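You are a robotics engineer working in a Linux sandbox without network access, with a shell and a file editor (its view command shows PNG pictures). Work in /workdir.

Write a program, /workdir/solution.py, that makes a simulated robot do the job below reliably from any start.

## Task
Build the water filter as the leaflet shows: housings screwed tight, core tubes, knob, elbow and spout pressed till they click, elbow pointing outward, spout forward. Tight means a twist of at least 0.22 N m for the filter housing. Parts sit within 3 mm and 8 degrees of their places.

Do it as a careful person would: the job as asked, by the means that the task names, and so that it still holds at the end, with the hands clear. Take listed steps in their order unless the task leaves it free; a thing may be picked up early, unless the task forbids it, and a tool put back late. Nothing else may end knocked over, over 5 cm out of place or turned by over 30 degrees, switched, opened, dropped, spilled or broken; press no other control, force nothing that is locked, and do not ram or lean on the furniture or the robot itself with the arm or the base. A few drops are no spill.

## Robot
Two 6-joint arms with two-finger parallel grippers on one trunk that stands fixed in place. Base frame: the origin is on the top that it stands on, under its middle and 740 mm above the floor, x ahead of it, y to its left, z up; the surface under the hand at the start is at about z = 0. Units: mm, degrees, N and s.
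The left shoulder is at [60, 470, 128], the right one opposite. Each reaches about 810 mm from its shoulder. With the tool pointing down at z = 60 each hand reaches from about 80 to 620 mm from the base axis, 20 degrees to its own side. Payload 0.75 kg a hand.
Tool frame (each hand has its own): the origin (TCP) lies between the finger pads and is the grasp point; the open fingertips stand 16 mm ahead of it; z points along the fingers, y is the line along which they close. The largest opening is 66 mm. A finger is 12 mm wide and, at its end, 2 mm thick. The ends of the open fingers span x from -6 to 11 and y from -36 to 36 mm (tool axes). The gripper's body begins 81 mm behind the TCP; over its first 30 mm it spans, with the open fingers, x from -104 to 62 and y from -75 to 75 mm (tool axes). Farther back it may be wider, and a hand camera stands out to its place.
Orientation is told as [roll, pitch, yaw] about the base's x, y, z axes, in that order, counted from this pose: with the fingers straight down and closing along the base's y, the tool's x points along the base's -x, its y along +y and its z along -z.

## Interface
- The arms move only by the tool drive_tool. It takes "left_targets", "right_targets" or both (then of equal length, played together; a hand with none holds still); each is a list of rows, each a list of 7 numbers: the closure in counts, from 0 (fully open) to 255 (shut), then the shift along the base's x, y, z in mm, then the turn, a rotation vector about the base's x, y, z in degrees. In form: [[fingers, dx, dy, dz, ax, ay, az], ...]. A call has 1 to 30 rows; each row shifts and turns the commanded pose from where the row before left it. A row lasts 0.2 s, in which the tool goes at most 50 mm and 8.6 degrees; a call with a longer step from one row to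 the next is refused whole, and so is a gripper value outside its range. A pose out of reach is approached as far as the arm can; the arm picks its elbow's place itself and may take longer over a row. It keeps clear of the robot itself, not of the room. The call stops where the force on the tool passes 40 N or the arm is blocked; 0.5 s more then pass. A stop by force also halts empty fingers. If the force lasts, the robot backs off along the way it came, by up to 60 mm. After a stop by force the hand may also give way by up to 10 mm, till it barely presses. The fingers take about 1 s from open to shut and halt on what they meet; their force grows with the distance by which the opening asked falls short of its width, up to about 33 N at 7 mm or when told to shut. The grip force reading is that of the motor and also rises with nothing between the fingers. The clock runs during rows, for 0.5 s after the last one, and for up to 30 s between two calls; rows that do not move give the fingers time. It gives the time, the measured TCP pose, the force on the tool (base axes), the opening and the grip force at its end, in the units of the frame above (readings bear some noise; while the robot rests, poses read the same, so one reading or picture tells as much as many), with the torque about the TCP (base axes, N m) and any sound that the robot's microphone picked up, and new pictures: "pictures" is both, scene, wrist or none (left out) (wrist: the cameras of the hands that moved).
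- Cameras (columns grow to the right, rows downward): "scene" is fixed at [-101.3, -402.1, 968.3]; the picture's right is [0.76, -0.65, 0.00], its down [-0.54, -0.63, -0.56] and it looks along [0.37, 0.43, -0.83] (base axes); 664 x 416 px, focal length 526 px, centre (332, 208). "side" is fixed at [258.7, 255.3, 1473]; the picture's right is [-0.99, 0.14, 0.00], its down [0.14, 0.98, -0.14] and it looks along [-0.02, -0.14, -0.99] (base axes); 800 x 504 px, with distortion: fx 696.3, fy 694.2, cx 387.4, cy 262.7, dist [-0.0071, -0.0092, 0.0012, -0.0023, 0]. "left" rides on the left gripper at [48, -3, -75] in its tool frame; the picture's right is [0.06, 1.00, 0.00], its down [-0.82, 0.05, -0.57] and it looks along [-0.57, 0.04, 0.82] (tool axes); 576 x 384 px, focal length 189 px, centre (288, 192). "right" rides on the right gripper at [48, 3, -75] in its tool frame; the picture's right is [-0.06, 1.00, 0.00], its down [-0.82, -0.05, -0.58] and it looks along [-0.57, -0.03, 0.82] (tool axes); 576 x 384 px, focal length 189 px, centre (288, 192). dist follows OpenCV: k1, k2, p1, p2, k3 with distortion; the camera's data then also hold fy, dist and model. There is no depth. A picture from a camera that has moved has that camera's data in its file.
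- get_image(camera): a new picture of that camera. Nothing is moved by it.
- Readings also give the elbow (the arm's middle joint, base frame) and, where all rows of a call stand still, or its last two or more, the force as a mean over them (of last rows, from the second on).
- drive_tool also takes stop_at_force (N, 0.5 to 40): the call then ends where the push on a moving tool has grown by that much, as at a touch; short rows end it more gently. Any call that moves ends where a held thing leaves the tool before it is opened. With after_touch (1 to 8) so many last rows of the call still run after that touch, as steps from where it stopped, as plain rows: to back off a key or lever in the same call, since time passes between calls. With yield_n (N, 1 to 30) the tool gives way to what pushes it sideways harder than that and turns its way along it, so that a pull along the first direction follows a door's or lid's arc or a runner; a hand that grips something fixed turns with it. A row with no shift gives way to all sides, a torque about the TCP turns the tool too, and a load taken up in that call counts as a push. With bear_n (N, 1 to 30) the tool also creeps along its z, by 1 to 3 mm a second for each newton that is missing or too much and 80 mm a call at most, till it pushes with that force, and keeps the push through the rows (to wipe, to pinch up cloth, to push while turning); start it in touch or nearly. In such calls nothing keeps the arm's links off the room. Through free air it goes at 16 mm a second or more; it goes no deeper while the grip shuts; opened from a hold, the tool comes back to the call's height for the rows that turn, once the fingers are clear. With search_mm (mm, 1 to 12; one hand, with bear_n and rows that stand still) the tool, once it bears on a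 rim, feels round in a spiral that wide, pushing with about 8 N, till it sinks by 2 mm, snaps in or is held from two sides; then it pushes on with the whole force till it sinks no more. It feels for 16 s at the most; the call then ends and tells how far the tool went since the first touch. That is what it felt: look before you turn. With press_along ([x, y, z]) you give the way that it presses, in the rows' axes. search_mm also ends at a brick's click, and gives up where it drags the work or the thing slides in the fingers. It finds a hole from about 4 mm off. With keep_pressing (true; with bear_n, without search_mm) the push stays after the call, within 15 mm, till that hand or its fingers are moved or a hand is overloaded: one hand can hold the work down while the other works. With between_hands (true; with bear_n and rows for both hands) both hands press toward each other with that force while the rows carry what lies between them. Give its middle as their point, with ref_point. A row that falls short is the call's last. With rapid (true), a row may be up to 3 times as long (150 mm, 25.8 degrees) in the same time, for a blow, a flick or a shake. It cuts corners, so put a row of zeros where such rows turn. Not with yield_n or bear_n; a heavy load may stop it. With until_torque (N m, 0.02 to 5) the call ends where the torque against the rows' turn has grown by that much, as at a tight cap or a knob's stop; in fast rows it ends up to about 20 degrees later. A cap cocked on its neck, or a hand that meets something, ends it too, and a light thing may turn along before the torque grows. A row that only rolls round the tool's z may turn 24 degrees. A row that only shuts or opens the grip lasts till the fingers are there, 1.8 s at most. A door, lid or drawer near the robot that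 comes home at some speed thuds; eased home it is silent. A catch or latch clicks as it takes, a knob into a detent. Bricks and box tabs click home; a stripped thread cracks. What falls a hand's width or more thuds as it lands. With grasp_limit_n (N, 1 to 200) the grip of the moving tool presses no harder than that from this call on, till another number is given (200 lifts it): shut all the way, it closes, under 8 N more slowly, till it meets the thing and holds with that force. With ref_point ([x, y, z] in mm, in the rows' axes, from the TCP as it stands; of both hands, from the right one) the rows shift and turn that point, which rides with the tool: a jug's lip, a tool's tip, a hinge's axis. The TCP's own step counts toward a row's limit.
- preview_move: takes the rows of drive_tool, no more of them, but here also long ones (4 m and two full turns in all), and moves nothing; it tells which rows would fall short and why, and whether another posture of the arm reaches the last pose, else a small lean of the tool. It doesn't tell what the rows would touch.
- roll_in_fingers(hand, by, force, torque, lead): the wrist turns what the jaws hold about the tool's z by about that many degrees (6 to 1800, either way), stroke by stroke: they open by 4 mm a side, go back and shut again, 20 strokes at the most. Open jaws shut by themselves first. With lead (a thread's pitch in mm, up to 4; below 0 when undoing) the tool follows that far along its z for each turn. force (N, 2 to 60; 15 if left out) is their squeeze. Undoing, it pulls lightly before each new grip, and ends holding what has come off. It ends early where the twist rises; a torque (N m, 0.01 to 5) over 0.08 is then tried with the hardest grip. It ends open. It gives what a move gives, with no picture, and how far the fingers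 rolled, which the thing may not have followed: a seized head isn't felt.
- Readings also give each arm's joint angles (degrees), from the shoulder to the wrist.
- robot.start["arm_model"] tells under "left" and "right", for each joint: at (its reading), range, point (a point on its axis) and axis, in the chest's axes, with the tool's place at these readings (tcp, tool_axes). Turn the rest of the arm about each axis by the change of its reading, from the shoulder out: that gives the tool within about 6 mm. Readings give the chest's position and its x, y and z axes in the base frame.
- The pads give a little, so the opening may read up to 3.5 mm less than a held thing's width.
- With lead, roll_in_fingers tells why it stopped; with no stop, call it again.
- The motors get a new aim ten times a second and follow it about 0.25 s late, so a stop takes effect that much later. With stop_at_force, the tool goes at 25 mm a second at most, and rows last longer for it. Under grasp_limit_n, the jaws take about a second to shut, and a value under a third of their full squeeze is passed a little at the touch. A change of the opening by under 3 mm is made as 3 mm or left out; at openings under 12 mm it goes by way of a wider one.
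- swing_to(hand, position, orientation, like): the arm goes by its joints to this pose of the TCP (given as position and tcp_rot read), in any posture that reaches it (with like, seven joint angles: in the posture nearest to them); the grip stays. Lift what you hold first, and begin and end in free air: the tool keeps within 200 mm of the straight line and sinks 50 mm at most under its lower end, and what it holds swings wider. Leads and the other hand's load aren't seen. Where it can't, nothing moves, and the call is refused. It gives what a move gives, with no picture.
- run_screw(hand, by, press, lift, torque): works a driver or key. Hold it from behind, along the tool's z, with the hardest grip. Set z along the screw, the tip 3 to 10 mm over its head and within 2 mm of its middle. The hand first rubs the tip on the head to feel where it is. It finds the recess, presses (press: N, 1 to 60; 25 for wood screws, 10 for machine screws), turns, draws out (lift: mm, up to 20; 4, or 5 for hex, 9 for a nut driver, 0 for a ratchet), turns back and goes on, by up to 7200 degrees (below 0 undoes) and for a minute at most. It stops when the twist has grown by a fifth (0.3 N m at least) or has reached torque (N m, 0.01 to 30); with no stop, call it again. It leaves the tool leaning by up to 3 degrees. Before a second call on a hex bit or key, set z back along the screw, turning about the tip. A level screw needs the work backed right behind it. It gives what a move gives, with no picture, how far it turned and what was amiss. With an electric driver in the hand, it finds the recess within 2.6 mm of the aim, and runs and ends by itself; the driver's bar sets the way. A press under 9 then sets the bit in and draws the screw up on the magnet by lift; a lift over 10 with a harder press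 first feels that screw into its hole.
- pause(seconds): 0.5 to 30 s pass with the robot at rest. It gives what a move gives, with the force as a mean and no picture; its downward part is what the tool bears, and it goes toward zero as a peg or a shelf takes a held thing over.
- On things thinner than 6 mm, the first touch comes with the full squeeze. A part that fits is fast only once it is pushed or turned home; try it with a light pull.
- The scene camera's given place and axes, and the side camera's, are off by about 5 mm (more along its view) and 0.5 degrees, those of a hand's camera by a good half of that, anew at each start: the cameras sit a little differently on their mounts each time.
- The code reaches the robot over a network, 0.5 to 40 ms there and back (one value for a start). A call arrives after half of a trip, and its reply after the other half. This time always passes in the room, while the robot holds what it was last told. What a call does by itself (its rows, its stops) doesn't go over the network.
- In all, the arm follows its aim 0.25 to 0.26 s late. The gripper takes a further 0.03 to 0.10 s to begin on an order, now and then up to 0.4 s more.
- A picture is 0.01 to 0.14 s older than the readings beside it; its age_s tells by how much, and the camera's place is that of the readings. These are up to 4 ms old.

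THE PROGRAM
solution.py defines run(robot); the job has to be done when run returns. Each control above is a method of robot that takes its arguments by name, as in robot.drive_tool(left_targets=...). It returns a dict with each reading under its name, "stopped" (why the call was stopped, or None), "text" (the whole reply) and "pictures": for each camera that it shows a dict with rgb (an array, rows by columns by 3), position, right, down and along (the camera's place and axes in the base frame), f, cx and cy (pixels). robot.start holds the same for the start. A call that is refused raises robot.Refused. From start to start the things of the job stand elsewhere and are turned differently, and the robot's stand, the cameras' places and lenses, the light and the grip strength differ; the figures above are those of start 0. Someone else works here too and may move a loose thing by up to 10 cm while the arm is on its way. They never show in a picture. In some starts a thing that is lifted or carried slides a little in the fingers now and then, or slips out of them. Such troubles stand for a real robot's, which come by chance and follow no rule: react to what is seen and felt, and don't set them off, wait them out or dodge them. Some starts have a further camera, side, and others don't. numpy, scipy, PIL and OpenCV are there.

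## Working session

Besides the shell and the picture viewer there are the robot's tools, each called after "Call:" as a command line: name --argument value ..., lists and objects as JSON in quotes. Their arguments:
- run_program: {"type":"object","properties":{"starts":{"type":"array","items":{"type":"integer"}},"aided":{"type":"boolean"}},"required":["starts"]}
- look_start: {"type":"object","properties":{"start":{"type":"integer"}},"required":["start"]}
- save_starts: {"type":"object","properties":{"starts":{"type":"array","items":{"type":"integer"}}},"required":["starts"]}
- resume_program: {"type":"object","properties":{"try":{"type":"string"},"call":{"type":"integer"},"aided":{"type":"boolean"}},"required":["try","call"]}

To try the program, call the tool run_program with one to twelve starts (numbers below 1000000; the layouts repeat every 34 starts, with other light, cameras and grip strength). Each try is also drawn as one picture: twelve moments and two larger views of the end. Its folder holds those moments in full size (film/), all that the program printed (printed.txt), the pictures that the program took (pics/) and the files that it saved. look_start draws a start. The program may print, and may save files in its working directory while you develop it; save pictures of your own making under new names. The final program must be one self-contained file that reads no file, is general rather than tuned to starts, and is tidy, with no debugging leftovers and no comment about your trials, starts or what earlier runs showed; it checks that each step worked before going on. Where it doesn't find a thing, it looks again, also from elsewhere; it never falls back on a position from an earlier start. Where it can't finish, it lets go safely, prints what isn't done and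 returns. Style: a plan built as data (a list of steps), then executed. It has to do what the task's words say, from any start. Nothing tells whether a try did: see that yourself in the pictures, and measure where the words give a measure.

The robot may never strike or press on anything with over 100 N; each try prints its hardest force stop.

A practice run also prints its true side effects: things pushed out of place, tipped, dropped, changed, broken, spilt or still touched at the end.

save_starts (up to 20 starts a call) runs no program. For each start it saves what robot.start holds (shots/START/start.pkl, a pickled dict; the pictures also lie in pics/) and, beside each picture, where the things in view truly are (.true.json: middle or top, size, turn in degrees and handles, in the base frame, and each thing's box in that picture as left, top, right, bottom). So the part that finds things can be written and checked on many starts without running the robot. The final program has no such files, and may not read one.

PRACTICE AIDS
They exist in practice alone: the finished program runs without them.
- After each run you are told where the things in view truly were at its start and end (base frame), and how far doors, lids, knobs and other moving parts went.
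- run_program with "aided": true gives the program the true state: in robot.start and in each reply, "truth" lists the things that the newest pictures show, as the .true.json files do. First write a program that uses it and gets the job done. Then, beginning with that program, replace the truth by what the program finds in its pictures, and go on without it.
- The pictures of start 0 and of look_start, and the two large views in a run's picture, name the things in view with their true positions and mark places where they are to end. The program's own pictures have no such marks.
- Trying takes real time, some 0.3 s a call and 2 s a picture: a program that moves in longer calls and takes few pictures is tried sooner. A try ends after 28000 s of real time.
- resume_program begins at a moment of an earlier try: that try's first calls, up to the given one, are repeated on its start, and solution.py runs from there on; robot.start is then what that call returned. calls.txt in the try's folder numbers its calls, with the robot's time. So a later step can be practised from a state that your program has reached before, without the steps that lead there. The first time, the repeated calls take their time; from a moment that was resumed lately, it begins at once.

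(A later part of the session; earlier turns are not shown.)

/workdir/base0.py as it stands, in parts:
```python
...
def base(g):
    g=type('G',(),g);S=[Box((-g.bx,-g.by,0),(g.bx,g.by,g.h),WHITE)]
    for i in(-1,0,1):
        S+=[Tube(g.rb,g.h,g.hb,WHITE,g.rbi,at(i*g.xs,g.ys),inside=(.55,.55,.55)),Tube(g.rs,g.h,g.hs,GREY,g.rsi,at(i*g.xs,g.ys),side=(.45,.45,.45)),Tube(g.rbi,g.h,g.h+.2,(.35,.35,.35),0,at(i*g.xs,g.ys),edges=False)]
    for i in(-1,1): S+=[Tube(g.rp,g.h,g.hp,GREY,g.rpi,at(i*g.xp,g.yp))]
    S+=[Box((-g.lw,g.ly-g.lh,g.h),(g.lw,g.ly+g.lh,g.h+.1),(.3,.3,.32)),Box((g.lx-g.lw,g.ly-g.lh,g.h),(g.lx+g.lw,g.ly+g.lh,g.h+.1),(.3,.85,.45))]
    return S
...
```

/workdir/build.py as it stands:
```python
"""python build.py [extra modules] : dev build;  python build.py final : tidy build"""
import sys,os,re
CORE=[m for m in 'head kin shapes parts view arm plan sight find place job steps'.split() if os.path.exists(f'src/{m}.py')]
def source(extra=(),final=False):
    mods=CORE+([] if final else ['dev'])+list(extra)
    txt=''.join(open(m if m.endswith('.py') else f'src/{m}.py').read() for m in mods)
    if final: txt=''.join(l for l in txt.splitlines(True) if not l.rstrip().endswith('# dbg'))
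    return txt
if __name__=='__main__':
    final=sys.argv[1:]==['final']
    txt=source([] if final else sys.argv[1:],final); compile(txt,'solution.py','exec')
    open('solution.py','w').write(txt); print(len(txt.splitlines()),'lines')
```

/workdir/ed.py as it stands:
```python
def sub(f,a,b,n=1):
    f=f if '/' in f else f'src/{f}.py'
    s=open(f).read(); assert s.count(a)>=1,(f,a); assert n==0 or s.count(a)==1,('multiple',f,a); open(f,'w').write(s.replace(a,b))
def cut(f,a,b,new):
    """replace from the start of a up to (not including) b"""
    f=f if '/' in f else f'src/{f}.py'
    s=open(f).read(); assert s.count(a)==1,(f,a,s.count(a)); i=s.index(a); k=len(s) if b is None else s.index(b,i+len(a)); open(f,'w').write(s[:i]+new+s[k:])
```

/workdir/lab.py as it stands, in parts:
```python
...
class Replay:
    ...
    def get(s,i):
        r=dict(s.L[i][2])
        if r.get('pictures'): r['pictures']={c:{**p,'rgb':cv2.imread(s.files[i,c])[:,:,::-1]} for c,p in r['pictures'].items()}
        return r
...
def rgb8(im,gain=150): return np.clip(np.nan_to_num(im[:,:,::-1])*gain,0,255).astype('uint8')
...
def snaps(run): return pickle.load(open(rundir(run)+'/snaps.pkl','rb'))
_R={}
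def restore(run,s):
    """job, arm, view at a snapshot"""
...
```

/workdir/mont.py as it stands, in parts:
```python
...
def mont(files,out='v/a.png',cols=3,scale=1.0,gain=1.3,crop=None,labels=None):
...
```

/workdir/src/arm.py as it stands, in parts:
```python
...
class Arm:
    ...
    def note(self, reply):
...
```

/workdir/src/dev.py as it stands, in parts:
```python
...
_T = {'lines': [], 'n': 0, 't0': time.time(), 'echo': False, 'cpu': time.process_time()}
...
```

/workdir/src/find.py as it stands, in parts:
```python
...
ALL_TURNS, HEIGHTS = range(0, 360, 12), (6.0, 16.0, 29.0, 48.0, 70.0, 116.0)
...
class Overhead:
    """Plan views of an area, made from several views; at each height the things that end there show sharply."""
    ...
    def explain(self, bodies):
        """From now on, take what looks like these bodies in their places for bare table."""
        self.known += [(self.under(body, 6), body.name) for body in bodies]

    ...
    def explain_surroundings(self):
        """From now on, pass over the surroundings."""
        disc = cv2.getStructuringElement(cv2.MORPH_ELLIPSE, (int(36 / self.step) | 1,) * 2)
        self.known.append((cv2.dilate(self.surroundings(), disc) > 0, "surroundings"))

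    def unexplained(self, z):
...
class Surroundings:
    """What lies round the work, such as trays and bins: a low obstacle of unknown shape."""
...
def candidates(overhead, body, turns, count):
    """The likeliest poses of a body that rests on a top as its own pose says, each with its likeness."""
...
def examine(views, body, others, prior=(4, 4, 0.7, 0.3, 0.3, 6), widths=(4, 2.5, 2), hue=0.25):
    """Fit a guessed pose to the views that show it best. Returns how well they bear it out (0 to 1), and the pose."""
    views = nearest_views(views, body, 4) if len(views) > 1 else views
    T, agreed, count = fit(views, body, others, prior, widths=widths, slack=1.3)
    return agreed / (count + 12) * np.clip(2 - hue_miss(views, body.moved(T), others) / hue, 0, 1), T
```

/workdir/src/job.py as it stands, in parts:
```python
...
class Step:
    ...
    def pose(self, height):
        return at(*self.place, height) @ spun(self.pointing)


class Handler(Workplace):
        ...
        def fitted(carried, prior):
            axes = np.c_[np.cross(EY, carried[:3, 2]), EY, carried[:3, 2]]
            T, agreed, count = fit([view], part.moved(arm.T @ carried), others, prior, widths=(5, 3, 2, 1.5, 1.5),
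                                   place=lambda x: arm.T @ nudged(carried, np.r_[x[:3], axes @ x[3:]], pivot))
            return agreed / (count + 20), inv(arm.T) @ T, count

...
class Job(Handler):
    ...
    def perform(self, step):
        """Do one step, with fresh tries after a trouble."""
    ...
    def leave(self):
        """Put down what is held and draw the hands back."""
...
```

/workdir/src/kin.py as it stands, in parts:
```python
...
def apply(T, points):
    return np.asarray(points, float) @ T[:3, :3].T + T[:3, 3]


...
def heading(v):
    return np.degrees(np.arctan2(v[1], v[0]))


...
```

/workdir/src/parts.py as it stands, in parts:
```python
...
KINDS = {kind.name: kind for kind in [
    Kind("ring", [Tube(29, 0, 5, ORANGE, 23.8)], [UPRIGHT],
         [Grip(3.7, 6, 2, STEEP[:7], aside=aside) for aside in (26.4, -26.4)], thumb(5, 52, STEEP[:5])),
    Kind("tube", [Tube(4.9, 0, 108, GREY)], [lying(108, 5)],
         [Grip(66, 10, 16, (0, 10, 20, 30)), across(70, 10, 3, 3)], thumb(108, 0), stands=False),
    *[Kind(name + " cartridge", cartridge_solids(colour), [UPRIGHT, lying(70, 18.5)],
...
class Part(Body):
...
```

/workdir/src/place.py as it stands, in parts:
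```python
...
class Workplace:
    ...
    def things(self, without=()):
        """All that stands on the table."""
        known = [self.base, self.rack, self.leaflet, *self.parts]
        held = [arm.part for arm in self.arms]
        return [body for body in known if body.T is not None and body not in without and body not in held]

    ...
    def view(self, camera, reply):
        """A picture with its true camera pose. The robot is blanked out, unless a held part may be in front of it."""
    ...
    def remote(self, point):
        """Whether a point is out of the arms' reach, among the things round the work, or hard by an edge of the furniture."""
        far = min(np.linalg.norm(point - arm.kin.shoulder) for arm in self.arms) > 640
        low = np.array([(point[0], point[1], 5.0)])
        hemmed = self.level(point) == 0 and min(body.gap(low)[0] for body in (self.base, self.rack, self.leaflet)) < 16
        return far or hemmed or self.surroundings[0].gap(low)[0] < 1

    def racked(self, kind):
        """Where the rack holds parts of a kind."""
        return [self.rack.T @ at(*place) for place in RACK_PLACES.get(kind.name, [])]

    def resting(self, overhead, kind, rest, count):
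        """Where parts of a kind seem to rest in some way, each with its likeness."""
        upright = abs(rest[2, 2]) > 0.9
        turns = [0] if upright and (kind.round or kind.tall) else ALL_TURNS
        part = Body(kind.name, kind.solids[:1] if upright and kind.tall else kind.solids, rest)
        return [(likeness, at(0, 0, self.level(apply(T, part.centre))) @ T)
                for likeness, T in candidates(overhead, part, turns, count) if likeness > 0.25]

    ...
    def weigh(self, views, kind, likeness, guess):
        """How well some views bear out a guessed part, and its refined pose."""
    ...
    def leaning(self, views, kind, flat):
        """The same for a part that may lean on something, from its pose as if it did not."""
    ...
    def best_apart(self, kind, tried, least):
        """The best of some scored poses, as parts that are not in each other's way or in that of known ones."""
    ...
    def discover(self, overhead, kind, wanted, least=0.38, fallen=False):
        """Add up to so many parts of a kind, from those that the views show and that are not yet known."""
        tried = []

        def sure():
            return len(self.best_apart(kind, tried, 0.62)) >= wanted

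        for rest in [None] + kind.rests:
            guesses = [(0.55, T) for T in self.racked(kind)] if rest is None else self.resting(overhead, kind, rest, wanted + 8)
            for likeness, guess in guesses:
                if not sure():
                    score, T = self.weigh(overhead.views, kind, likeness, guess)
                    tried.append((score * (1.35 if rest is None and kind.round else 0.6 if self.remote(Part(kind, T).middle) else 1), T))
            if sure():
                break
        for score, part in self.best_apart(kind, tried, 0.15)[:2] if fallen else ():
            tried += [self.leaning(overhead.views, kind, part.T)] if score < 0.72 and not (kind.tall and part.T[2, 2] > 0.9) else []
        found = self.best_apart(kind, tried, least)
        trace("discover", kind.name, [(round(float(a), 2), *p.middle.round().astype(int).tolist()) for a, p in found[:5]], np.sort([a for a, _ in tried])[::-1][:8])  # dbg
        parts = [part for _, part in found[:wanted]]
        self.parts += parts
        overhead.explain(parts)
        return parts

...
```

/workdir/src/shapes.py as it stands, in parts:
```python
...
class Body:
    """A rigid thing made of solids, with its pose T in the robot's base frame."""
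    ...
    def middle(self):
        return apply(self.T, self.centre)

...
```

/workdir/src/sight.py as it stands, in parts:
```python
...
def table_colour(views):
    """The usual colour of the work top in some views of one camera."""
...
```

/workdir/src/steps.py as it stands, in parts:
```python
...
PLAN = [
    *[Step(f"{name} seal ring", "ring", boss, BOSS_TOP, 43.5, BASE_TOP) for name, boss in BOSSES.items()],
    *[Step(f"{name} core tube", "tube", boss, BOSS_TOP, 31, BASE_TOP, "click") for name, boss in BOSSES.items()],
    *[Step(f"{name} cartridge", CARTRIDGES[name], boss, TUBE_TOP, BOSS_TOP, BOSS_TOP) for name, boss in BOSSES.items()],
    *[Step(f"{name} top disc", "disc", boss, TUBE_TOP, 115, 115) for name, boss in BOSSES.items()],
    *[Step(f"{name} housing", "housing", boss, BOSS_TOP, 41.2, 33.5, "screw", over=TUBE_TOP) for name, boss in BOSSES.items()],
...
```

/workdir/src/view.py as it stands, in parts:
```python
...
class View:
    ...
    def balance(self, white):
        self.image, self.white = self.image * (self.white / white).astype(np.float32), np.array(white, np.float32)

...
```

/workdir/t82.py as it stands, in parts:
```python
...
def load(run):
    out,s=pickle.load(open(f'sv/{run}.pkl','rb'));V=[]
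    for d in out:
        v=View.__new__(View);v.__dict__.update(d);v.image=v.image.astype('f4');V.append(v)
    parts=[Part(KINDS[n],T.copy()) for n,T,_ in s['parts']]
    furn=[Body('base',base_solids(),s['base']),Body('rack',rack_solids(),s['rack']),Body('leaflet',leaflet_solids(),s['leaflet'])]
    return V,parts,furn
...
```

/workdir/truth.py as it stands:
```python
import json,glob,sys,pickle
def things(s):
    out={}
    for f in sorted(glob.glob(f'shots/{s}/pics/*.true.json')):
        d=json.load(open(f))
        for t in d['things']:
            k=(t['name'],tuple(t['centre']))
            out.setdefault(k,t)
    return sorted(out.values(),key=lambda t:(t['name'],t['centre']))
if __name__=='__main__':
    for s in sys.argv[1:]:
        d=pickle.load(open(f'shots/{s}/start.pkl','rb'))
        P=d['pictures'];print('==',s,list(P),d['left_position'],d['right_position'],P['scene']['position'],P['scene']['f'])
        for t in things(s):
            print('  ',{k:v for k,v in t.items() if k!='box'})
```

View /workdir/v/a.png

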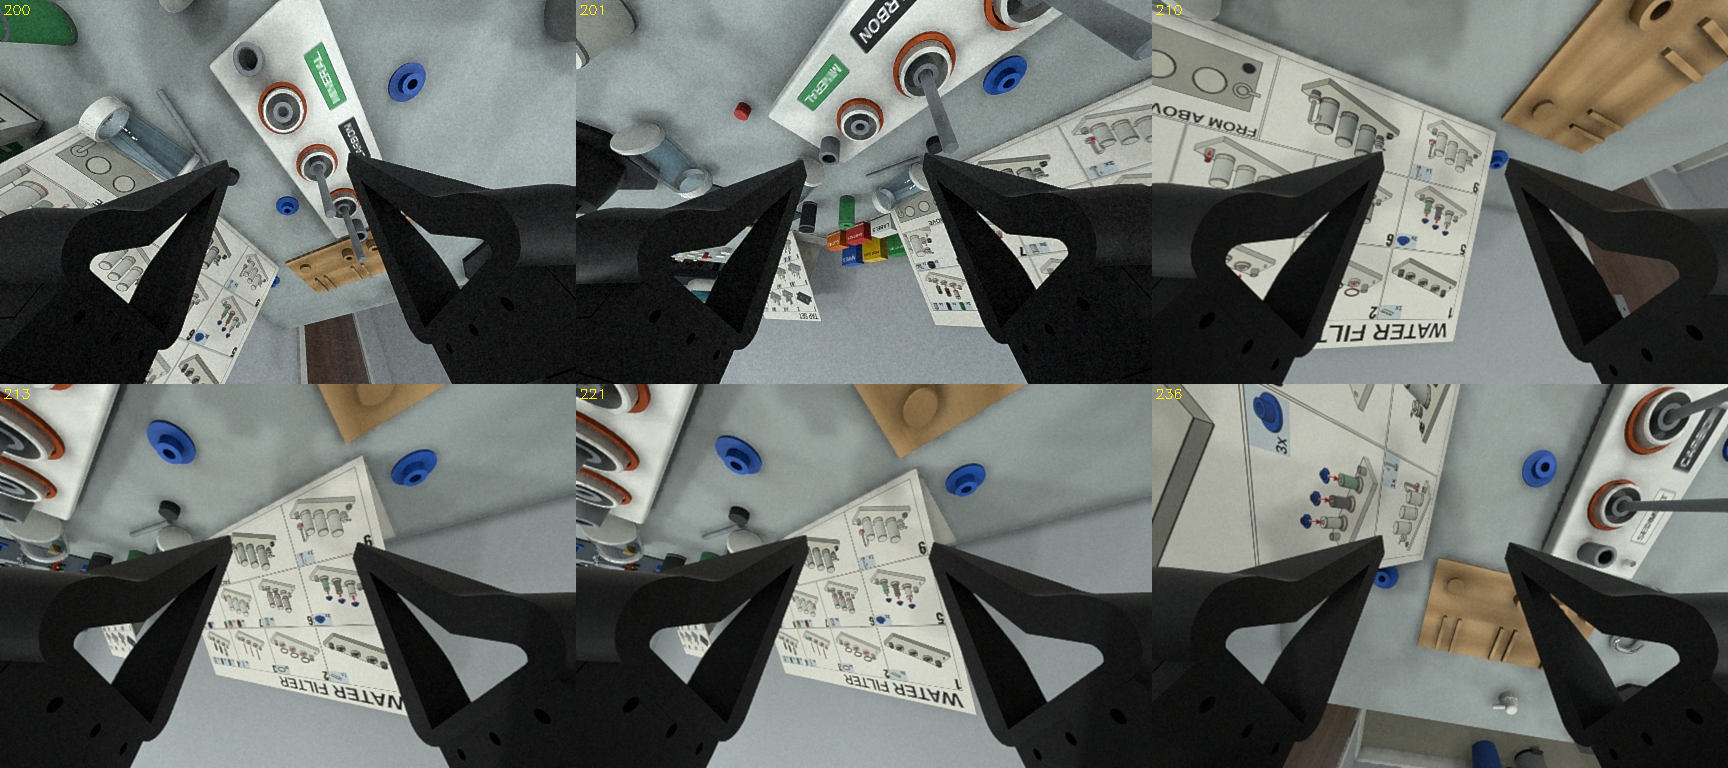

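```bash
cd /workdir && python - <<'E'
from ed import *
cut('place','''        def sure():
''','''        found = self.best_apart(kind, tried, least)''','''        def note(score, T):
            tried.append((score * (0.6 if self.remote(Part(kind, T).middle) else 1), T))

        def sure():
            return len(self.best_apart(kind, tried, 0.62)) >= wanted

        for rest in [None] + kind.rests:
            guesses = [(0.55, T) for T in self.racked(kind)] if rest is None else self.resting(overhead, kind, rest, wanted + 8)
            for likeness, guess in guesses:
                if not sure():
                    score, T = self.weigh(overhead.views, kind, likeness, guess)
                    note(score * (1.35 if rest is None and kind.round else 1), T)
            if sure():
                break
        for score, part in self.best_apart(kind, tried, 0.15)[:2] if fallen else ():
            if score < 0.72 and not (kind.tall and part.T[2, 2] > 0.9):
                note(*self.leaning(overhead.views, kind, part.T))
''')
E
sed -n '/def discover/,/return parts/p' src/place.py; grep -n "" runs/028_start70/calls.txt | sed -n 190,200p | cut -c1-150
cat > v/test_a.py <<'E'
def test(j):
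    for a in j.arms: a.part = None
    step = PLAN[5]
    part = [p for p in j.parts if p.name == 'tube' and p.seat is None]
    for p in part: j.parts.remove(p)
    j.fitted.pop(step.what, None); j.fast.discard(step.what)
    for p in [p for p in j.parts if p.name == 'tube' and np.allclose(p.seat, step.pose(step.seat))]: j.parts.remove(p)
    j.last_seen.append((KINDS['tube'], apply(j.base.T, (*step.place, 40))))
    try: j.perform(step); print('done')
    except Failure as e: print('NOT', e)
    j.leave()
E
python res.py 028_start70 197 v/test_a.py
```

```text
    def discover(self, overhead, kind, wanted, least=0.38, fallen=False):
        """Add up to so many parts of a kind, from those that the views show and that are not yet known."""
        tried = []

        def note(score, T):
            tried.append((score * (0.6 if self.remote(Part(kind, T).middle) else 1), T))

        def sure():
            return len(self.best_apart(kind, tried, 0.62)) >= wanted

        for rest in [None] + kind.rests:
            guesses = [(0.55, T) for T in self.racked(kind)] if rest is None else self.resting(overhead, kind, rest, wanted + 8)
            for likeness, guess in guesses:
                if not sure():
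                    score, T = self.weigh(overhead.views, kind, likeness, guess)
                    note(score * (1.35 if rest is None and kind.round else 1), T)
            if sure():
                break
        for score, part in self.best_apart(kind, tried, 0.15)[:2] if fallen else ():
            if score < 0.72 and not (kind.tall and part.T[2, 2] > 0.9):
                note(*self.leaning(overhead.views, kind, part.T))
        found = self.best_apart(kind, tried, least)
        trace("discover", kind.name, [(round(float(a), 2), *p.middle.round().astype(int).tolist()) for a, p in found[:5]], np.sort([a for a, _ in tried])[::-1][:8])  # dbg
        parts = [part for _, part in found[:wanted]]
        self.parts += parts
        overhead.explain(parts)
        return parts
190:190 378.0 s drive_tool
191:191 381.3 s drive_tool
192:192 382.0 s drive_tool
193:193 383.5 s drive_tool
194:194 385.0 s drive_tool
195:195 385.8 s swing_to
196:196 392.1 s drive_tool
197:197 396.4 s drive_tool
198:198 399.0 s drive_tool
199:199 403.3 s drive_tool
200:200 406.1 s drive_tool
2601 lines
```

Call:
resume_program --try "028_start70" --call 197

```text
start 70: the program ran to its end; ended at 3541 s after 802 calls; force stops 0; side effects: none; picture: runs/029_start70/film.png
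truly, at the start (base frame, mm): filter base middle [308.0, 10.0, 29.0], turned -90.0 degrees; seal ring middle [278.0, 332.0, 19.0], turned -90.0 degrees; white cartridge middle [108.0, -163.0, 35.0], turned -164.0 degrees; top disc middle [586.0, 259.0, 8.0], turned -104.0 degrees; seal ring middle [373.0, 332.0, 19.0], turned -90.0 degrees; black cartridge middle [438.0, -363.0, 35.0], turned 57.0 degrees; top disc middle [416.0, 71.0, 8.0], turned -17.0 degrees; seal ring middle [468.0, 332.0, 19.0], turned -90.0 degrees; green cartridge middle [486.0, -274.0, 35.0], turned 163.0 degrees; top disc middle [185.0, -13.0, 8.0], turned 28.0 degrees; inlet strainer middle [364.0, -385.0, 9.0], turned -155.0 degrees; check valve middle [224.0, -185.0, 9.0], turned 159.0 degrees; core tube middle [263.0, 245.0, 62.0], turned -90.0 degrees; filter housing middle [178.0, -348.0, 28.0], turned 132.0 degrees; core tube middle [318.0, 245.0, 62.0], turned -90.0 degrees; filter housing middle [349.0, -264.0, 28.0], turned 98.0 degrees
truly, at the end (base frame, mm): filter base middle [308.0, 10.0, 29.0], turned -90.0 degrees; seal ring middle [326.0, 10.0, 31.0], turned -105.0 degrees; white cartridge middle [108.0, -163.0, 35.0], turned -164.0 degrees; top disc middle [586.0, 259.0, 8.0], turned -104.0 degrees; seal ring middle [325.0, 95.0, 31.0], turned -133.0 degrees; black cartridge middle [438.0, -363.0, 35.0], turned 57.0 degrees; top disc middle [416.0, 71.0, 8.0], turned -17.0 degrees; seal ring middle [327.0, -75.0, 31.0], turned -119.0 degrees; green cartridge middle [486.0, -274.0, 35.0], turned 163.0 degrees; top disc middle [185.0, -13.0, 8.0], turned 28.0 degrees; inlet strainer middle [364.0, -385.0, 9.0], turned -155.0 degrees; check valve middle [224.0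, -185.0, 9.0], turned 159.0 degrees; core tube middle [459.0, -121.0, 5.0], turned 167.0 degrees; filter housing middle [178.0, -348.0, 28.0], turned 132.0 degrees; core tube middle [326.0, 10.0, 82.0], turned -135.0 degrees; filter housing middle [349.0, -264.0, 28.0], turned 98.0 degrees
TROUBLE 68 mineral core tube there is no way to bring the tube to its place
TROUBLE 155 mineral core tube no tube is to be seen
TROUBLE 293 mineral core tube there is no way to bring the tube to its place
TROUBLE 407 mineral core tube no tube is to be seen
TROUBLE 477 mineral core tube there is no way to bring the tube to its place
TROUBLE 624 mineral core tube no tube is to be seen
TROUBLE 799 mineral core tube no tube is to be seen
NOT no tube is to be seen
calls 802 real 2870 cpu 379
```

```bash
cd /workdir; grep -E "discover|TROUBLE|choose" runs/029_start70/trace.txt | sed -E 's/  +/ /g; s/\[ /[/g' | cut -c1-200 | head -70
```

```text
[7] discover tube [] [0.35 0.3 0.24 0.21 0.19 0.18 0.14 0.12]
[9] discover tube [] [0.34 0.27 0.25 0.25 0.22 0.21 0.2 0.2 ]
[10] discover tube [] [0.37 0.37 0.31 0.28 0.2 0.2 0.2 0.18]
[11] discover tube [] [0.37 0.26 0.26 0.24 0.21 0.17 0.16 0.15]
[27] discover tube [(0.36, 385, -93, 5), (0.3, 386, 127, 5)] [0.36 0.3 0.22 0.19 0.17 0.16 0.15 0.15]
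[29] discover tube [] [0.28 0.26 0.23 0.23 0.23 0.23 0.22 0.19]
[30] discover tube [] [0.34 0.22 0.21 0.2 0.2 0.17 0.17 0.16]
[31] discover tube [(0.47, 321, 245, 56)] [0.47 0.47 0.22 0.21 0.19 0.17 0.17 0.16]
[31] choose mineral core tube left 0.89 66 30 0 [320.13 274.17 10.6 ] None
[38] discover tube [] [0.19 0.18 0.17 0.16 0.15 0.14 0.11 0.09]
[40] discover tube [] [0.37 0.33 0.26 0.26 0.2 0.16 0.15 0.11]
[41] discover tube [] [0.37 0.17 0.15 0.14 0.12 0.11 0.11 0.09]
[42] discover tube [] [0.23 0.23 0.17 0.14 0.14 0.11 0.09 0.06]
[57] discover tube [(0.38, 385, -12, 5), (0.32, 386, 120, 5), (0.3, 385, -123, 5), (0.24, 452, 204, 6)] [0.38 0.37 0.32 0.3 0.24 0.22 0.19 0.18]
[59] discover tube [] [0.35 0.28 0.24 0.24 0.17 0.16 0.12 0.1 ]
[60] discover tube [] [0.32 0.25 0.23 0.17 0.15 0.15 0.14 0.11]
[61] discover tube [] [0.28 0.25 0.18 0.18 0.17 0.16 0.14 0.13]
[62] discover tube [] [0.31 0.25 0.25 0.24 0.2 0.18 0.18 0.13]
[64] discover tube [] [0.49 0.37 0.3 0.3 0.27 0.25 0.25 0.24]
[66] discover tube [] [0.38 0.37 0.34 0.32 0.31 0.29 0.23 0.22]
[67] discover tube [] [0.38 0.37 0.29 0.28 0.25 0.25 0.18 0.15]
[68] discover tube [(0.45, 195, 231, 7)] [0.45 0.32 0.3 0.27 0.27 0.26 0.25 0.21]
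[68] TROUBLE mineral core tube there is no way to bring the tube to its place
[73] discover tube [] [0.39 0.33 0.26 0.25 0.25 0.18 0.18 0.14]
[75] discover tube [] [0.31 0.24 0.23 0.23 0.19 0.18 0.14 0.14]
[76] discover tube [] [0.29 0.27 0.25 0.2 0.17 0.17 0.17 0.13]
[77] discover tube [] [0.41 0.27 0.24 0.18 0.16 0.16 0.15 0.12]
[92] discover tube [(0.39, 386, -10, 5), (0.35, 383, -258, 5), (0.34, 385, -115, 5), (0.3, 386, 130, 5), (0.22, 482, 204, 6)] [0.39 0.36 0.35 0.34 0.3 0.25 0.22 0.21]
[94] discover tube [] [0.32 0.23 0.23 0.17 0.16 0.16 0.14 0.13]
[95] discover tube [] [0.32 0.31 0.25 0.25 0.23 0.22 0.21 0.21]
[96] discover tube [] [0.31 0.25 0.21 0.21 0.21 0.19 0.17 0.16]
[97] discover tube [] [0.32 0.31 0.2 0.18 0.16 0.16 0.14 0.13]
[100] discover tube [] [0.33 0.26 0.22 0.22 0.19 0.19 0.17 0.14]
[102] discover tube [] [0.24 0.23 0.22 0.17 0.14 0.14 0.13 0.13]
[103] discover tube [] [0.21 0.2 0.19 0.17 0.17 0.15 0.13 0.12]
[104] discover tube [(0.63, 327, 245, 62)] [0.63 0.45 0.09]
[104] choose mineral core tube left 1.93 66 30 2 [327.17 244.78 7.84] None
[111] discover tube [] [0.26 0.25 0.22 0.2 0.2 0.2 0.13 0.1 ]
[113] discover tube [] [0.26 0.25 0.23 0.2 0.2 0.16 0.13 0.08]
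[114] discover tube [] [0.23 0.22 0.15 0.15 0.15 0.14 0.13 0.12]
[115] discover tube [] [0.23 0.19 0.17 0.15 0.14 0.14 0.14 0.13]
[130] discover tube [(0.29, 383, -257, 5), (0.28, 386, 117, 5), (0.23, 434, 203, 6), (0.22, 386, -11, 5)] [0.29 0.28 0.23 0.22 0.22 0.19 0.18 0.14]
[132] discover tube [] [0.36 0.31 0.25 0.24 0.2 0.2 0.16 0.13]
[134] discover tube [] [0.26 0.22 0.18 0.18 0.16 0.15 0.13 0.13]
[135] discover tube [] [0.23 0.22 0.18 0.16 0.16 0.15 0.12 0.11]
[136] discover tube [] [0.2 0.19 0.19 0.17 0.13 0.12 0.12 0.11]
[139] discover tube [] [0.52 0.27 0.23 0.22 0.21 0.2 0.18 0.14]
[141] discover tube [] [0.36 0.31 0.28 0.28 0.27 0.27 0.26 0.24]
[142] discover tube [] [0.31 0.29 0.26 0.26 0.25 0.25 0.18 0.16]
[143] discover tube [] [0.28 0.27 0.26 0.26 0.25 0.21 0.19 0.16]
[145] discover tube [] [0.26 0.26 0.25 0.25 0.22 0.21 0.14 0.11]
[147] discover tube [] [0.19 0.18 0.18 0.18 0.17 0.15 0.15 0.12]
[148] discover tube [] [0.31 0.24 0.21 0.19 0.18 0.18 0.18 0.17]
[149] discover tube [] [0.25 0.18 0.18 0.16 0.16 0.16 0.16 0.15]
[151] discover tube [] [0.29 0.26 0.23 0.21 0.18 0.18 0.16 0.15]
[153] discover tube [] [0.29 0.22 0.22 0.22 0.21 0.15 0.13 0.13]
[154] discover tube [] [0.29 0.22 0.19 0.18 0.18 0.16 0.15 0.13]
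[155] discover tube [] [0.28 0.27 0.24 0.19 0.18 0.17 0.15 0.15]
[155] TROUBLE mineral core tube no tube is to be seen
[173] discover tube [(0.36, 386, -11, 5), (0.31, 386, 120, 5), (0.21, 386, -136, 5)] [0.36 0.31 0.21 0.21 0.18 0.14 0.12 0.11]
[175] discover tube [] [0.35 0.28 0.23 0.18 0.16 0.15 0.14 0.12]
[176] discover tube [] [0.35 0.28 0.27 0.27 0.26 0.26 0.24 0.15]
[177] discover tube [] [0.29 0.19 0.17 0.17 0.17 0.14 0.14 0.13]
[178] discover tube [] [0.33 0.28 0.26 0.18 0.15 0.15 0.15 0.13]
[180] discover tube [] [0.29 0.28 0.26 0.24 0.23 0.21 0.17 0.1 ]
[182] discover tube [] [0.42 0.28 0.27 0.25 0.24 0.23 0.22 0.2 ]
[183] discover tube [] [0.39 0.27 0.26 0.26 0.25 0.22 0.18 0.17]
[184] discover tube [] [0.33 0.29 0.27 0.24 0.24 0.24 0.23 0.2 ]
[187] discover tube [] [0.26 0.26 0.22 0.19 0.19 0.19 0.16 0.15]
[188] discover tube [] [0.22 0.22 0.2 0.19 0.17 0.16 0.15 0.14]
```

View /workdir/runs/029_start70/film.png

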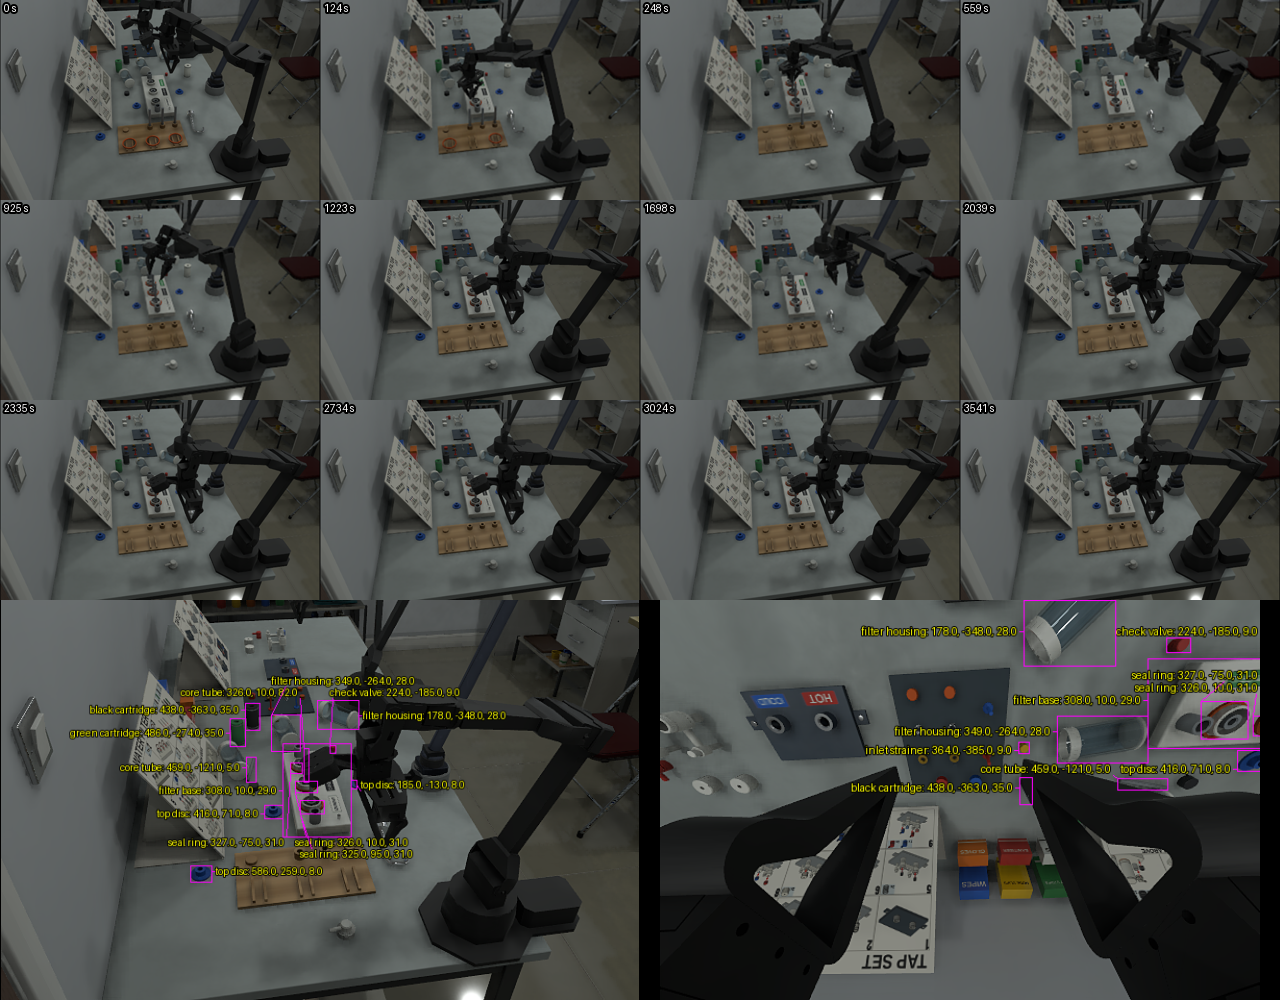

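```bash
cd /workdir && cat > t91.py <<'E'
exec(open('lab.py').read())
run='029_start70';S=snaps(run)
def views_upto(a,b):
    s=[x for x in S if x['n']<=b][-1]
    j,arm,v=restore(run,s);R=_R[run][0];V=[]
    for (i,c) in sorted(R.files):
        if a<=i<=b:
            r=R.get(i)
            for ar in j.arms: ar.reply=r if ar.hand+'_position' in r else ar.reply
            v=j.view(c,r)
            if c in('scene','side'): v.balance(table_colour([v]))
            V.append(v)
    return j,V
if __name__=='__main__':
    ims=[]
    for a,b in ((4,11),(12,27)):
        j,V=views_upto(a,b);print(len(V))
        o=Overhead(V,((100,-350),(600,250)));o.explain(j.things()+j.fixtures)
        im=rgb8(o.unexplained(6.0)[...,:3],170)
        for l,T in candidates(o,Body('t',KINDS['tube'].solids,KINDS['tube'].rests[0]),ALL_TURNS,14):
            m=apply(T,(0,0,54));print(round(l,2),m.round(),round(heading(T[:3,2])),round(examine(V,Part(KINDS['tube'],T),j.things())[0],2))
        ims.append(cv2.resize(im,None,fx=3.5,fy=3.5,interpolation=cv2.INTER_CUBIC))
    mont(ims,cols=2,scale=1,gain=1)
E
python t91.py
```

```text
Traceback (most recent call last):
  File "/workdir/t91.py", line 17, in <module>
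    j,V=views_upto(a,b);print(len(V))
        ~~~~~~~~~~^^^^^
  File "/workdir/t91.py", line 5, in views_upto
    j,arm,v=restore(run,s);R=_R[run][0];V=[]
            ~~~~~~~^^^^^^^
  File "<string>", line 54, in restore
  File "built", line 2128, in __init__
    super().__init__(robot)
    ~~~~~~~~~~~~~~~~^^^^^^^
  File "built", line 1845, in __init__
    super().__init__(robot)
    ~~~~~~~~~~~~~~~~^^^^^^^
  File "built", line 1472, in __init__
    self.arms = [Arm(robot, hand) for hand in HANDS]
                 ~~~^^^^^^^^^^^^^
  File "built", line 696, in __init__
    self.mount = inv(self.aim) @ camera_pose(robot.start["pictures"][hand])
                                             ~~~~~~~~~~~~~~~~~~~~~~~^^^^^^
KeyError: 'left'
```

View /workdir/v/a.png

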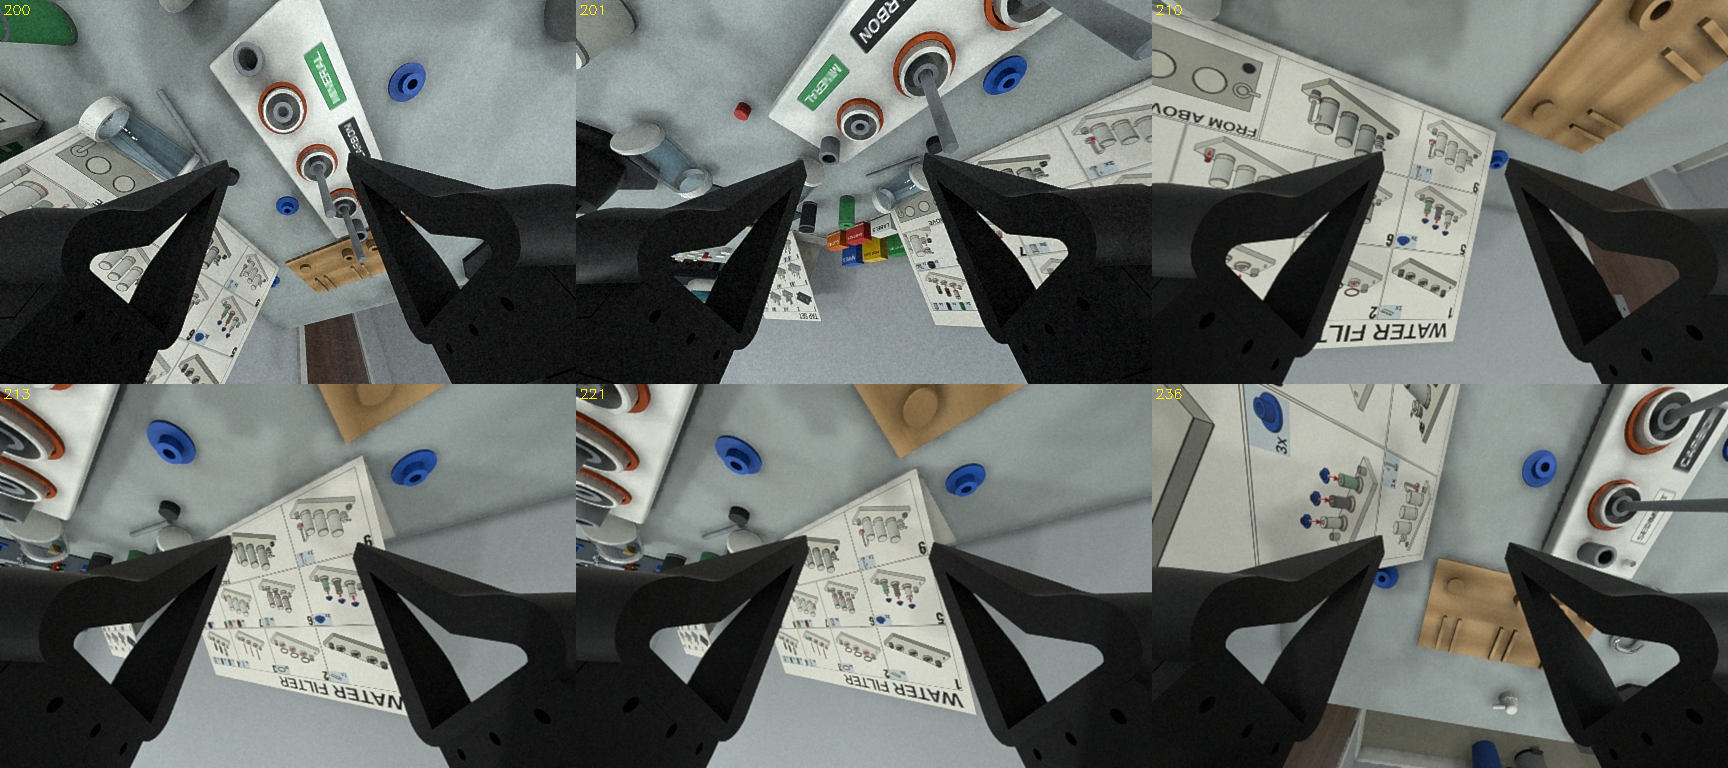

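```bash
cd /workdir && ls runs/029_start70/pics | grep png | head -8; ls runs/029_start70/pics | grep -c png; python - <<'E'
import pickle
L=pickle.load(open('runs/029_start70/log.pkl','rb'))
print(sum(len(l[2].get('pictures') or {}) for l in L),[(i,l[0],list(l[2].get('pictures') or {})) for i,l in enumerate(L[:30])])
E
sed -i "s/^run='029_start70';S=snaps(run)/run='029_start70';S=snaps(run);_R[run]=(Replay(rundir(run)),Job(Replay(rundir('028_start70'))))/" t91.py; python t91.py
```

```text
1000_right.png
1001_right.png
1002_right.png
1003_right.png
1005_scene.png
1006_side.png
1007_right.png
1008_right.png
663
663 [(0, 'start', ['right']), (1, 'swing_to', []), (2, 'swing_to', []), (3, 'get_image', ['scene']), (4, 'get_image', ['side']), (5, 'swing_to', []), (6, 'drive_tool', ['right']), (7, 'drive_tool', ['right']), (8, 'drive_tool', []), (9, 'drive_tool', ['right']), (10, 'drive_tool', ['right']), (11, 'drive_tool', ['right']), (12, 'drive_tool', []), (13, 'drive_tool', ['left']), (14, 'drive_tool', ['left']), (15, 'drive_tool', ['left']), (16, 'drive_tool', ['left']), (17, 'drive_tool', ['left']), (18, 'drive_tool', ['left']), (19, 'drive_tool', []), (20, 'drive_tool', ['right']), (21, 'drive_tool', ['right']), (22, 'drive_tool', ['right']), (23, 'drive_tool', ['right']), (24, 'drive_tool', ['right']), (25, 'drive_tool', []), (26, 'get_image', ['scene']), (27, 'get_image', ['side']), (28, 'drive_tool', ['right']), (29, 'drive_tool', ['right'])]
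6
0.55 [522. 130.   5.] -96 0.46
0.48 [ 598. -220.    5.] 0 0.17
0.46 [522. 158.   5.] -96 0.48
0.45 [388. 118.   5.] -96 0.29
0.44 [478. 202.   5.] 0 0.35
0.43 [385.  80.   5.] -96 0.31
0.42 [520. 102.   5.] -96 0.46
0.41 [ 595. -262.    5.] 96 0.16
0.41 [ 270. -168.    5.] 0 0.16
0.41 [ 320. -168.    5.] 0 0.22
0.41 [385.  38.   5.] 96 0.29
0.4 [450. 202.   5.] 0 0.32
0.39 [205. 238.   5.] 96 0.23
0.39 [235.  90.   5.] -96 0.1
13
0.52 [ 598. -218.    5.] 180 0.11
0.49 [ 382. -115.    5.] -96 0.29
0.48 [ 395. -252.    5.] 108 0.13
0.46 [388. -42.   5.] -96 0.26
0.45 [385. -88.   5.] -96 0.21
0.43 [480. 202.   5.] 0 0.28
0.42 [388. -15.   5.] -96 0.23
0.42 [ 115. -195.    5.] 180 0.11
0.42 [352. 202.   5.] 180 0.34
0.42 [235.  98.   5.] -96 0.27
0.42 [525. 215.   5.] -96 0.11
0.4 [ 380. -145.    5.] -96 0.18
0.4 [385. 122.   5.] -96 0.24
0.39 [388.  25.   5.] 96 0.25
```

View /workdir/v/a.png

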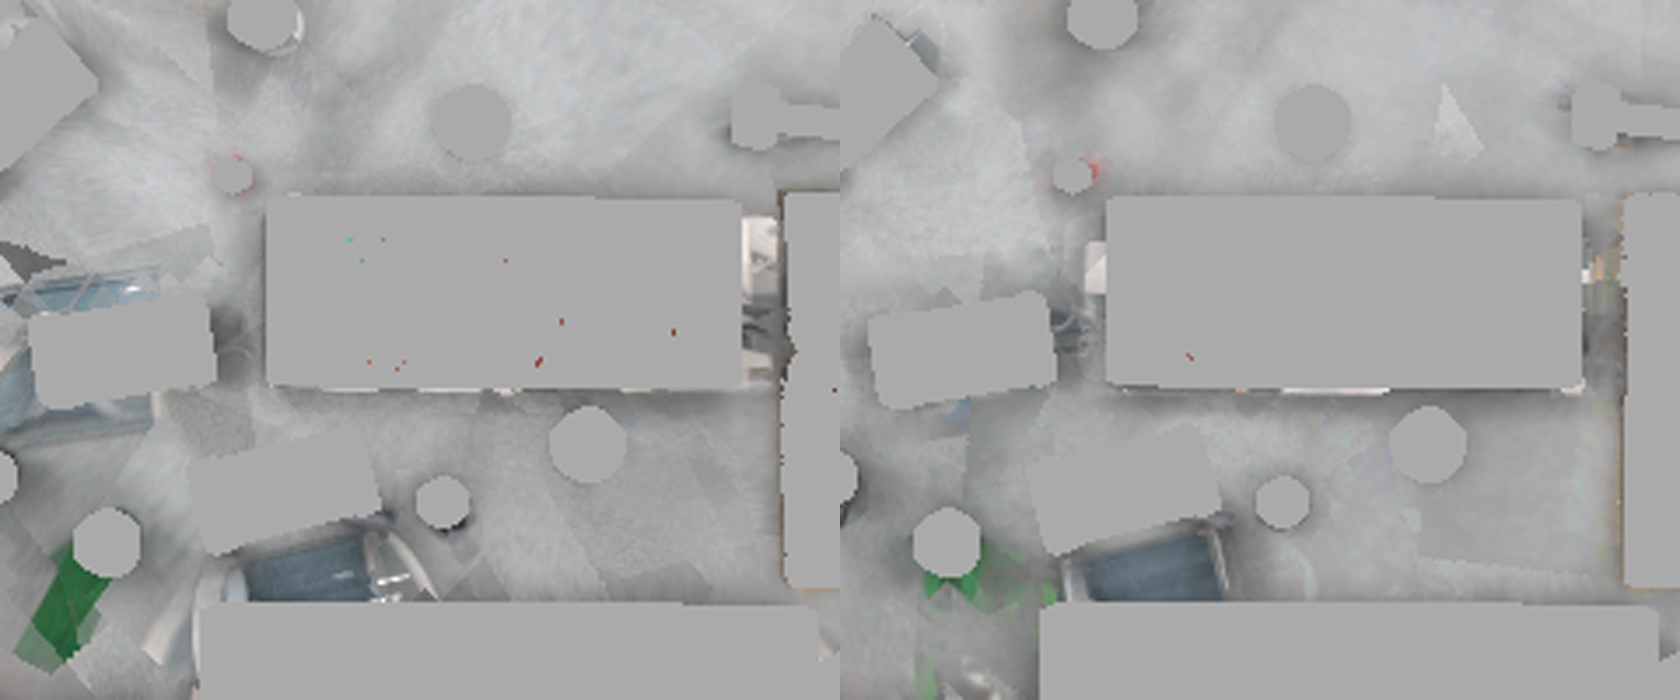

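```bash
cd /workdir && cat > t92.py <<'E'
__name__='x'
exec(open('t91.py').read())
for a,b in ((12,27),(43,57),(78,92)):
    j,V=views_upto(a,b)
    print([(p.name[:5],round(examine(V,p,j.things([p]))[0],2)) for p in j.parts if p.seat is None])
    hs=[p for p in j.parts if p.name=='housing' and np.linalg.norm(p.middle[:2]-(455,-140))<40]
    for p in hs: j.parts.remove(p)
    o=Overhead(V);o.explain(j.things()+j.fixtures);o.explain_surroundings()
    j.surroundings=[Surroundings(o)]
    _T['echo']=True
    j.discover(o,KINDS['tube'],3,0.2)
E
python t92.py | sed 's/np.float64//g'
```

```text
[('housi', (0.12)), ('housi', (0.55)), ('housi', (0.58)), ('green', (0.68)), ('black', (0.67)), ('white', (0.59)), ('disc', (0.91)), ('disc', (0.76)), ('disc', (0.64)), ('valve', (0.78)), ('strai', (0.55)), ('knob', (0.88)), ('elbow', (0.5)), ('spout', (0.56))]
[0] discover tube [(0.26, 386, -42, 5), (0.21, 352, 206, 5)] [0.26 0.23 0.21 0.17 0.17 0.17 0.17 0.16]
[('housi', (0.14)), ('housi', (0.66)), ('housi', (0.52)), ('green', (0.51)), ('black', (0.69)), ('white', (0.62)), ('disc', (0.91)), ('disc', (0.75)), ('disc', (0.71)), ('valve', (0.8)), ('strai', (0.57)), ('knob', (0.87)), ('elbow', (0.51)), ('spout', (0.58))]
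[0] discover tube [(0.23, 385, -6, 5)] [0.23 0.17 0.17 0.16 0.14 0.14 0.13 0.13]
[('housi', (0.12)), ('housi', (0.58)), ('housi', (0.58)), ('green', (0.7)), ('black', (0.6)), ('white', (0.59)), ('disc', (0.91)), ('disc', (0.76)), ('disc', (0.67)), ('valve', (0.77)), ('strai', (0.55)), ('knob', (0.88)), ('elbow', (0.49)), ('spout', (0.58))]
[0] discover tube [(0.24, 385, -146, 5), (0.21, 339, 204, 5)] [0.24 0.21 0.18 0.17 0.15 0.14 0.14 0.13]built:1336: RuntimeWarning: overflow encountered in multiply
  self.distance = cv2.distanceTransform(1 - overhead.surroundings(), cv2.DIST_L2, 3) * overhead.step
```

```bash
cd /workdir && cat > t92.py <<'E'
__name__='x'
exec(open('t91.py').read())
ims=[]
for a,b in ((4,11),(12,27)):
    j,V=views_upto(a,b)
    hs=[p for p in j.parts if p.name=='housing' and np.linalg.norm(p.middle[:2]-(455,-140))<40]
    for p in hs: j.parts.remove(p)
    o=Overhead(V,((300,-300),(600,50)));o.explain(j.things()+j.fixtures)
    ims.append(cv2.resize(rgb8(o.unexplained(6.0)[...,:3],170),None,fx=5,fy=5,interpolation=cv2.INTER_CUBIC))
    for l,T in candidates(o,Body('t',KINDS['tube'].solids,KINDS['tube'].rests[0]),ALL_TURNS,10):
        m=apply(T,(0,0,54));print(round(l,2),m.round(),round(heading(T[:3,2])),round(examine(V,Part(KINDS['tube'],T),j.things())[0],2))
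mont(ims,cols=2,scale=1,gain=1)
E
python t92.py
```

```text
0.48 [ 598. -220.    5.] 0 0.18
0.47 [ 598. -300.    5.] -96 0.17
0.45 [ 595. -262.    5.] 96 0.16
0.43 [385.  22.   5.] 96 0.39
0.4 [ 398. -298.    5.] 96 0.54
0.39 [ 385. -102.    5.] -96 0.22
0.38 [388. -30.   5.] -96 0.23
0.38 [522.  15.   5.] -96 0.38
0.34 [ 498. -245.    5.] 0 0.15
0.33 [ 360. -188.    5.] 12 0.1
0.52 [ 598. -218.    5.] 180 0.11
0.49 [ 382. -115.    5.] -96 0.29
0.48 [ 395. -255.    5.] 108 0.14
0.46 [388. -42.   5.] -96 0.26
0.45 [385. -88.   5.] -96 0.21
0.42 [388. -15.   5.] -96 0.23
0.4 [ 380. -145.    5.] -96 0.18
0.36 [390.  22.   5.] -96 0.26
0.35 [ 388. -228.    5.] 108 0.18
0.35 [ 570. -218.    5.] 180 0.21
```

View /workdir/v/a.png

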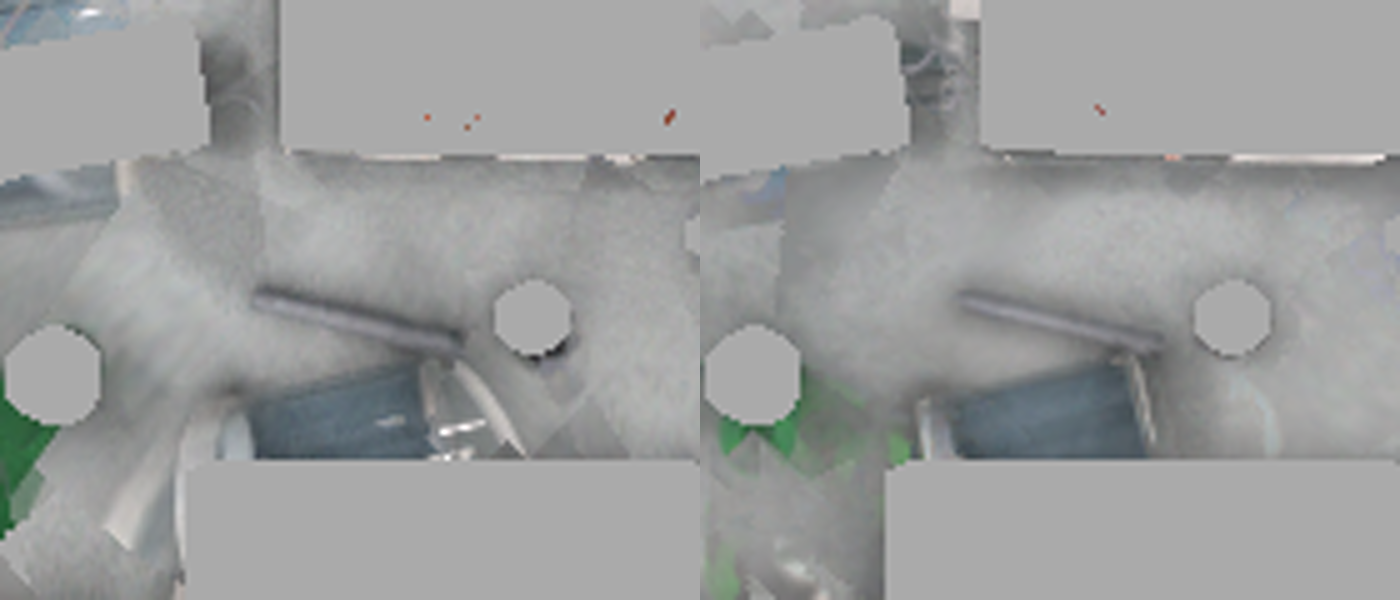

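```bash
cd /workdir && grep -h -c "" /dev/null; for d in runs/019_* runs/02[0-8]_*; do [ -f $d/trace.txt ] && grep -H -E "TROUBLE.*(left the tool|slipped)" $d/trace.txt | sed -E 's/runs\///; s/\/trace.txt//; s/stopped in row.*left the tool.*/LEFT/' | cut -c1-90; done; ls -d runs/019_* runs/02[0-8]_* | wc -l; grep -l "choose.*core tube [a-z]* [0-9.]* 70 " runs/*/trace.txt
```

```text
0
019_start0:[345] TROUBLE sediment housing LEFT
019_start0:[551] TROUBLE mineral housing LEFT
019_start0:[576] TROUBLE mineral housing LEFT
019_start18:[214] TROUBLE mineral cartridge LEFT
019_start3:[474] TROUBLE mineral housing LEFT
019_start3:[708] TROUBLE spout LEFT
019_start3:[761] TROUBLE spout LEFT
019_start33:[558] TROUBLE carbon housing LEFT
019_start33:[697] TROUBLE mineral housing LEFT
021_start10:[620] TROUBLE spout LEFT
021_start3:[452] TROUBLE carbon housing LEFT
021_start3:[771] TROUBLE spout LEFT
023_start33:[75] TROUBLE spout LEFT
025_start21:[295] TROUBLE sediment housing LEFT
026_start35:[261] TROUBLE sediment housing LEFT
026_start35:[634] TROUBLE spout LEFT
026_start39:[365] TROUBLE carbon housing LEFT
028_start70:[191] TROUBLE mineral core tube LEFT
88
runs/019_start33/trace.txt
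runs/028_start68/trace.txt
runs/028_start70/trace.txt
runs/029_start70/trace.txt
```

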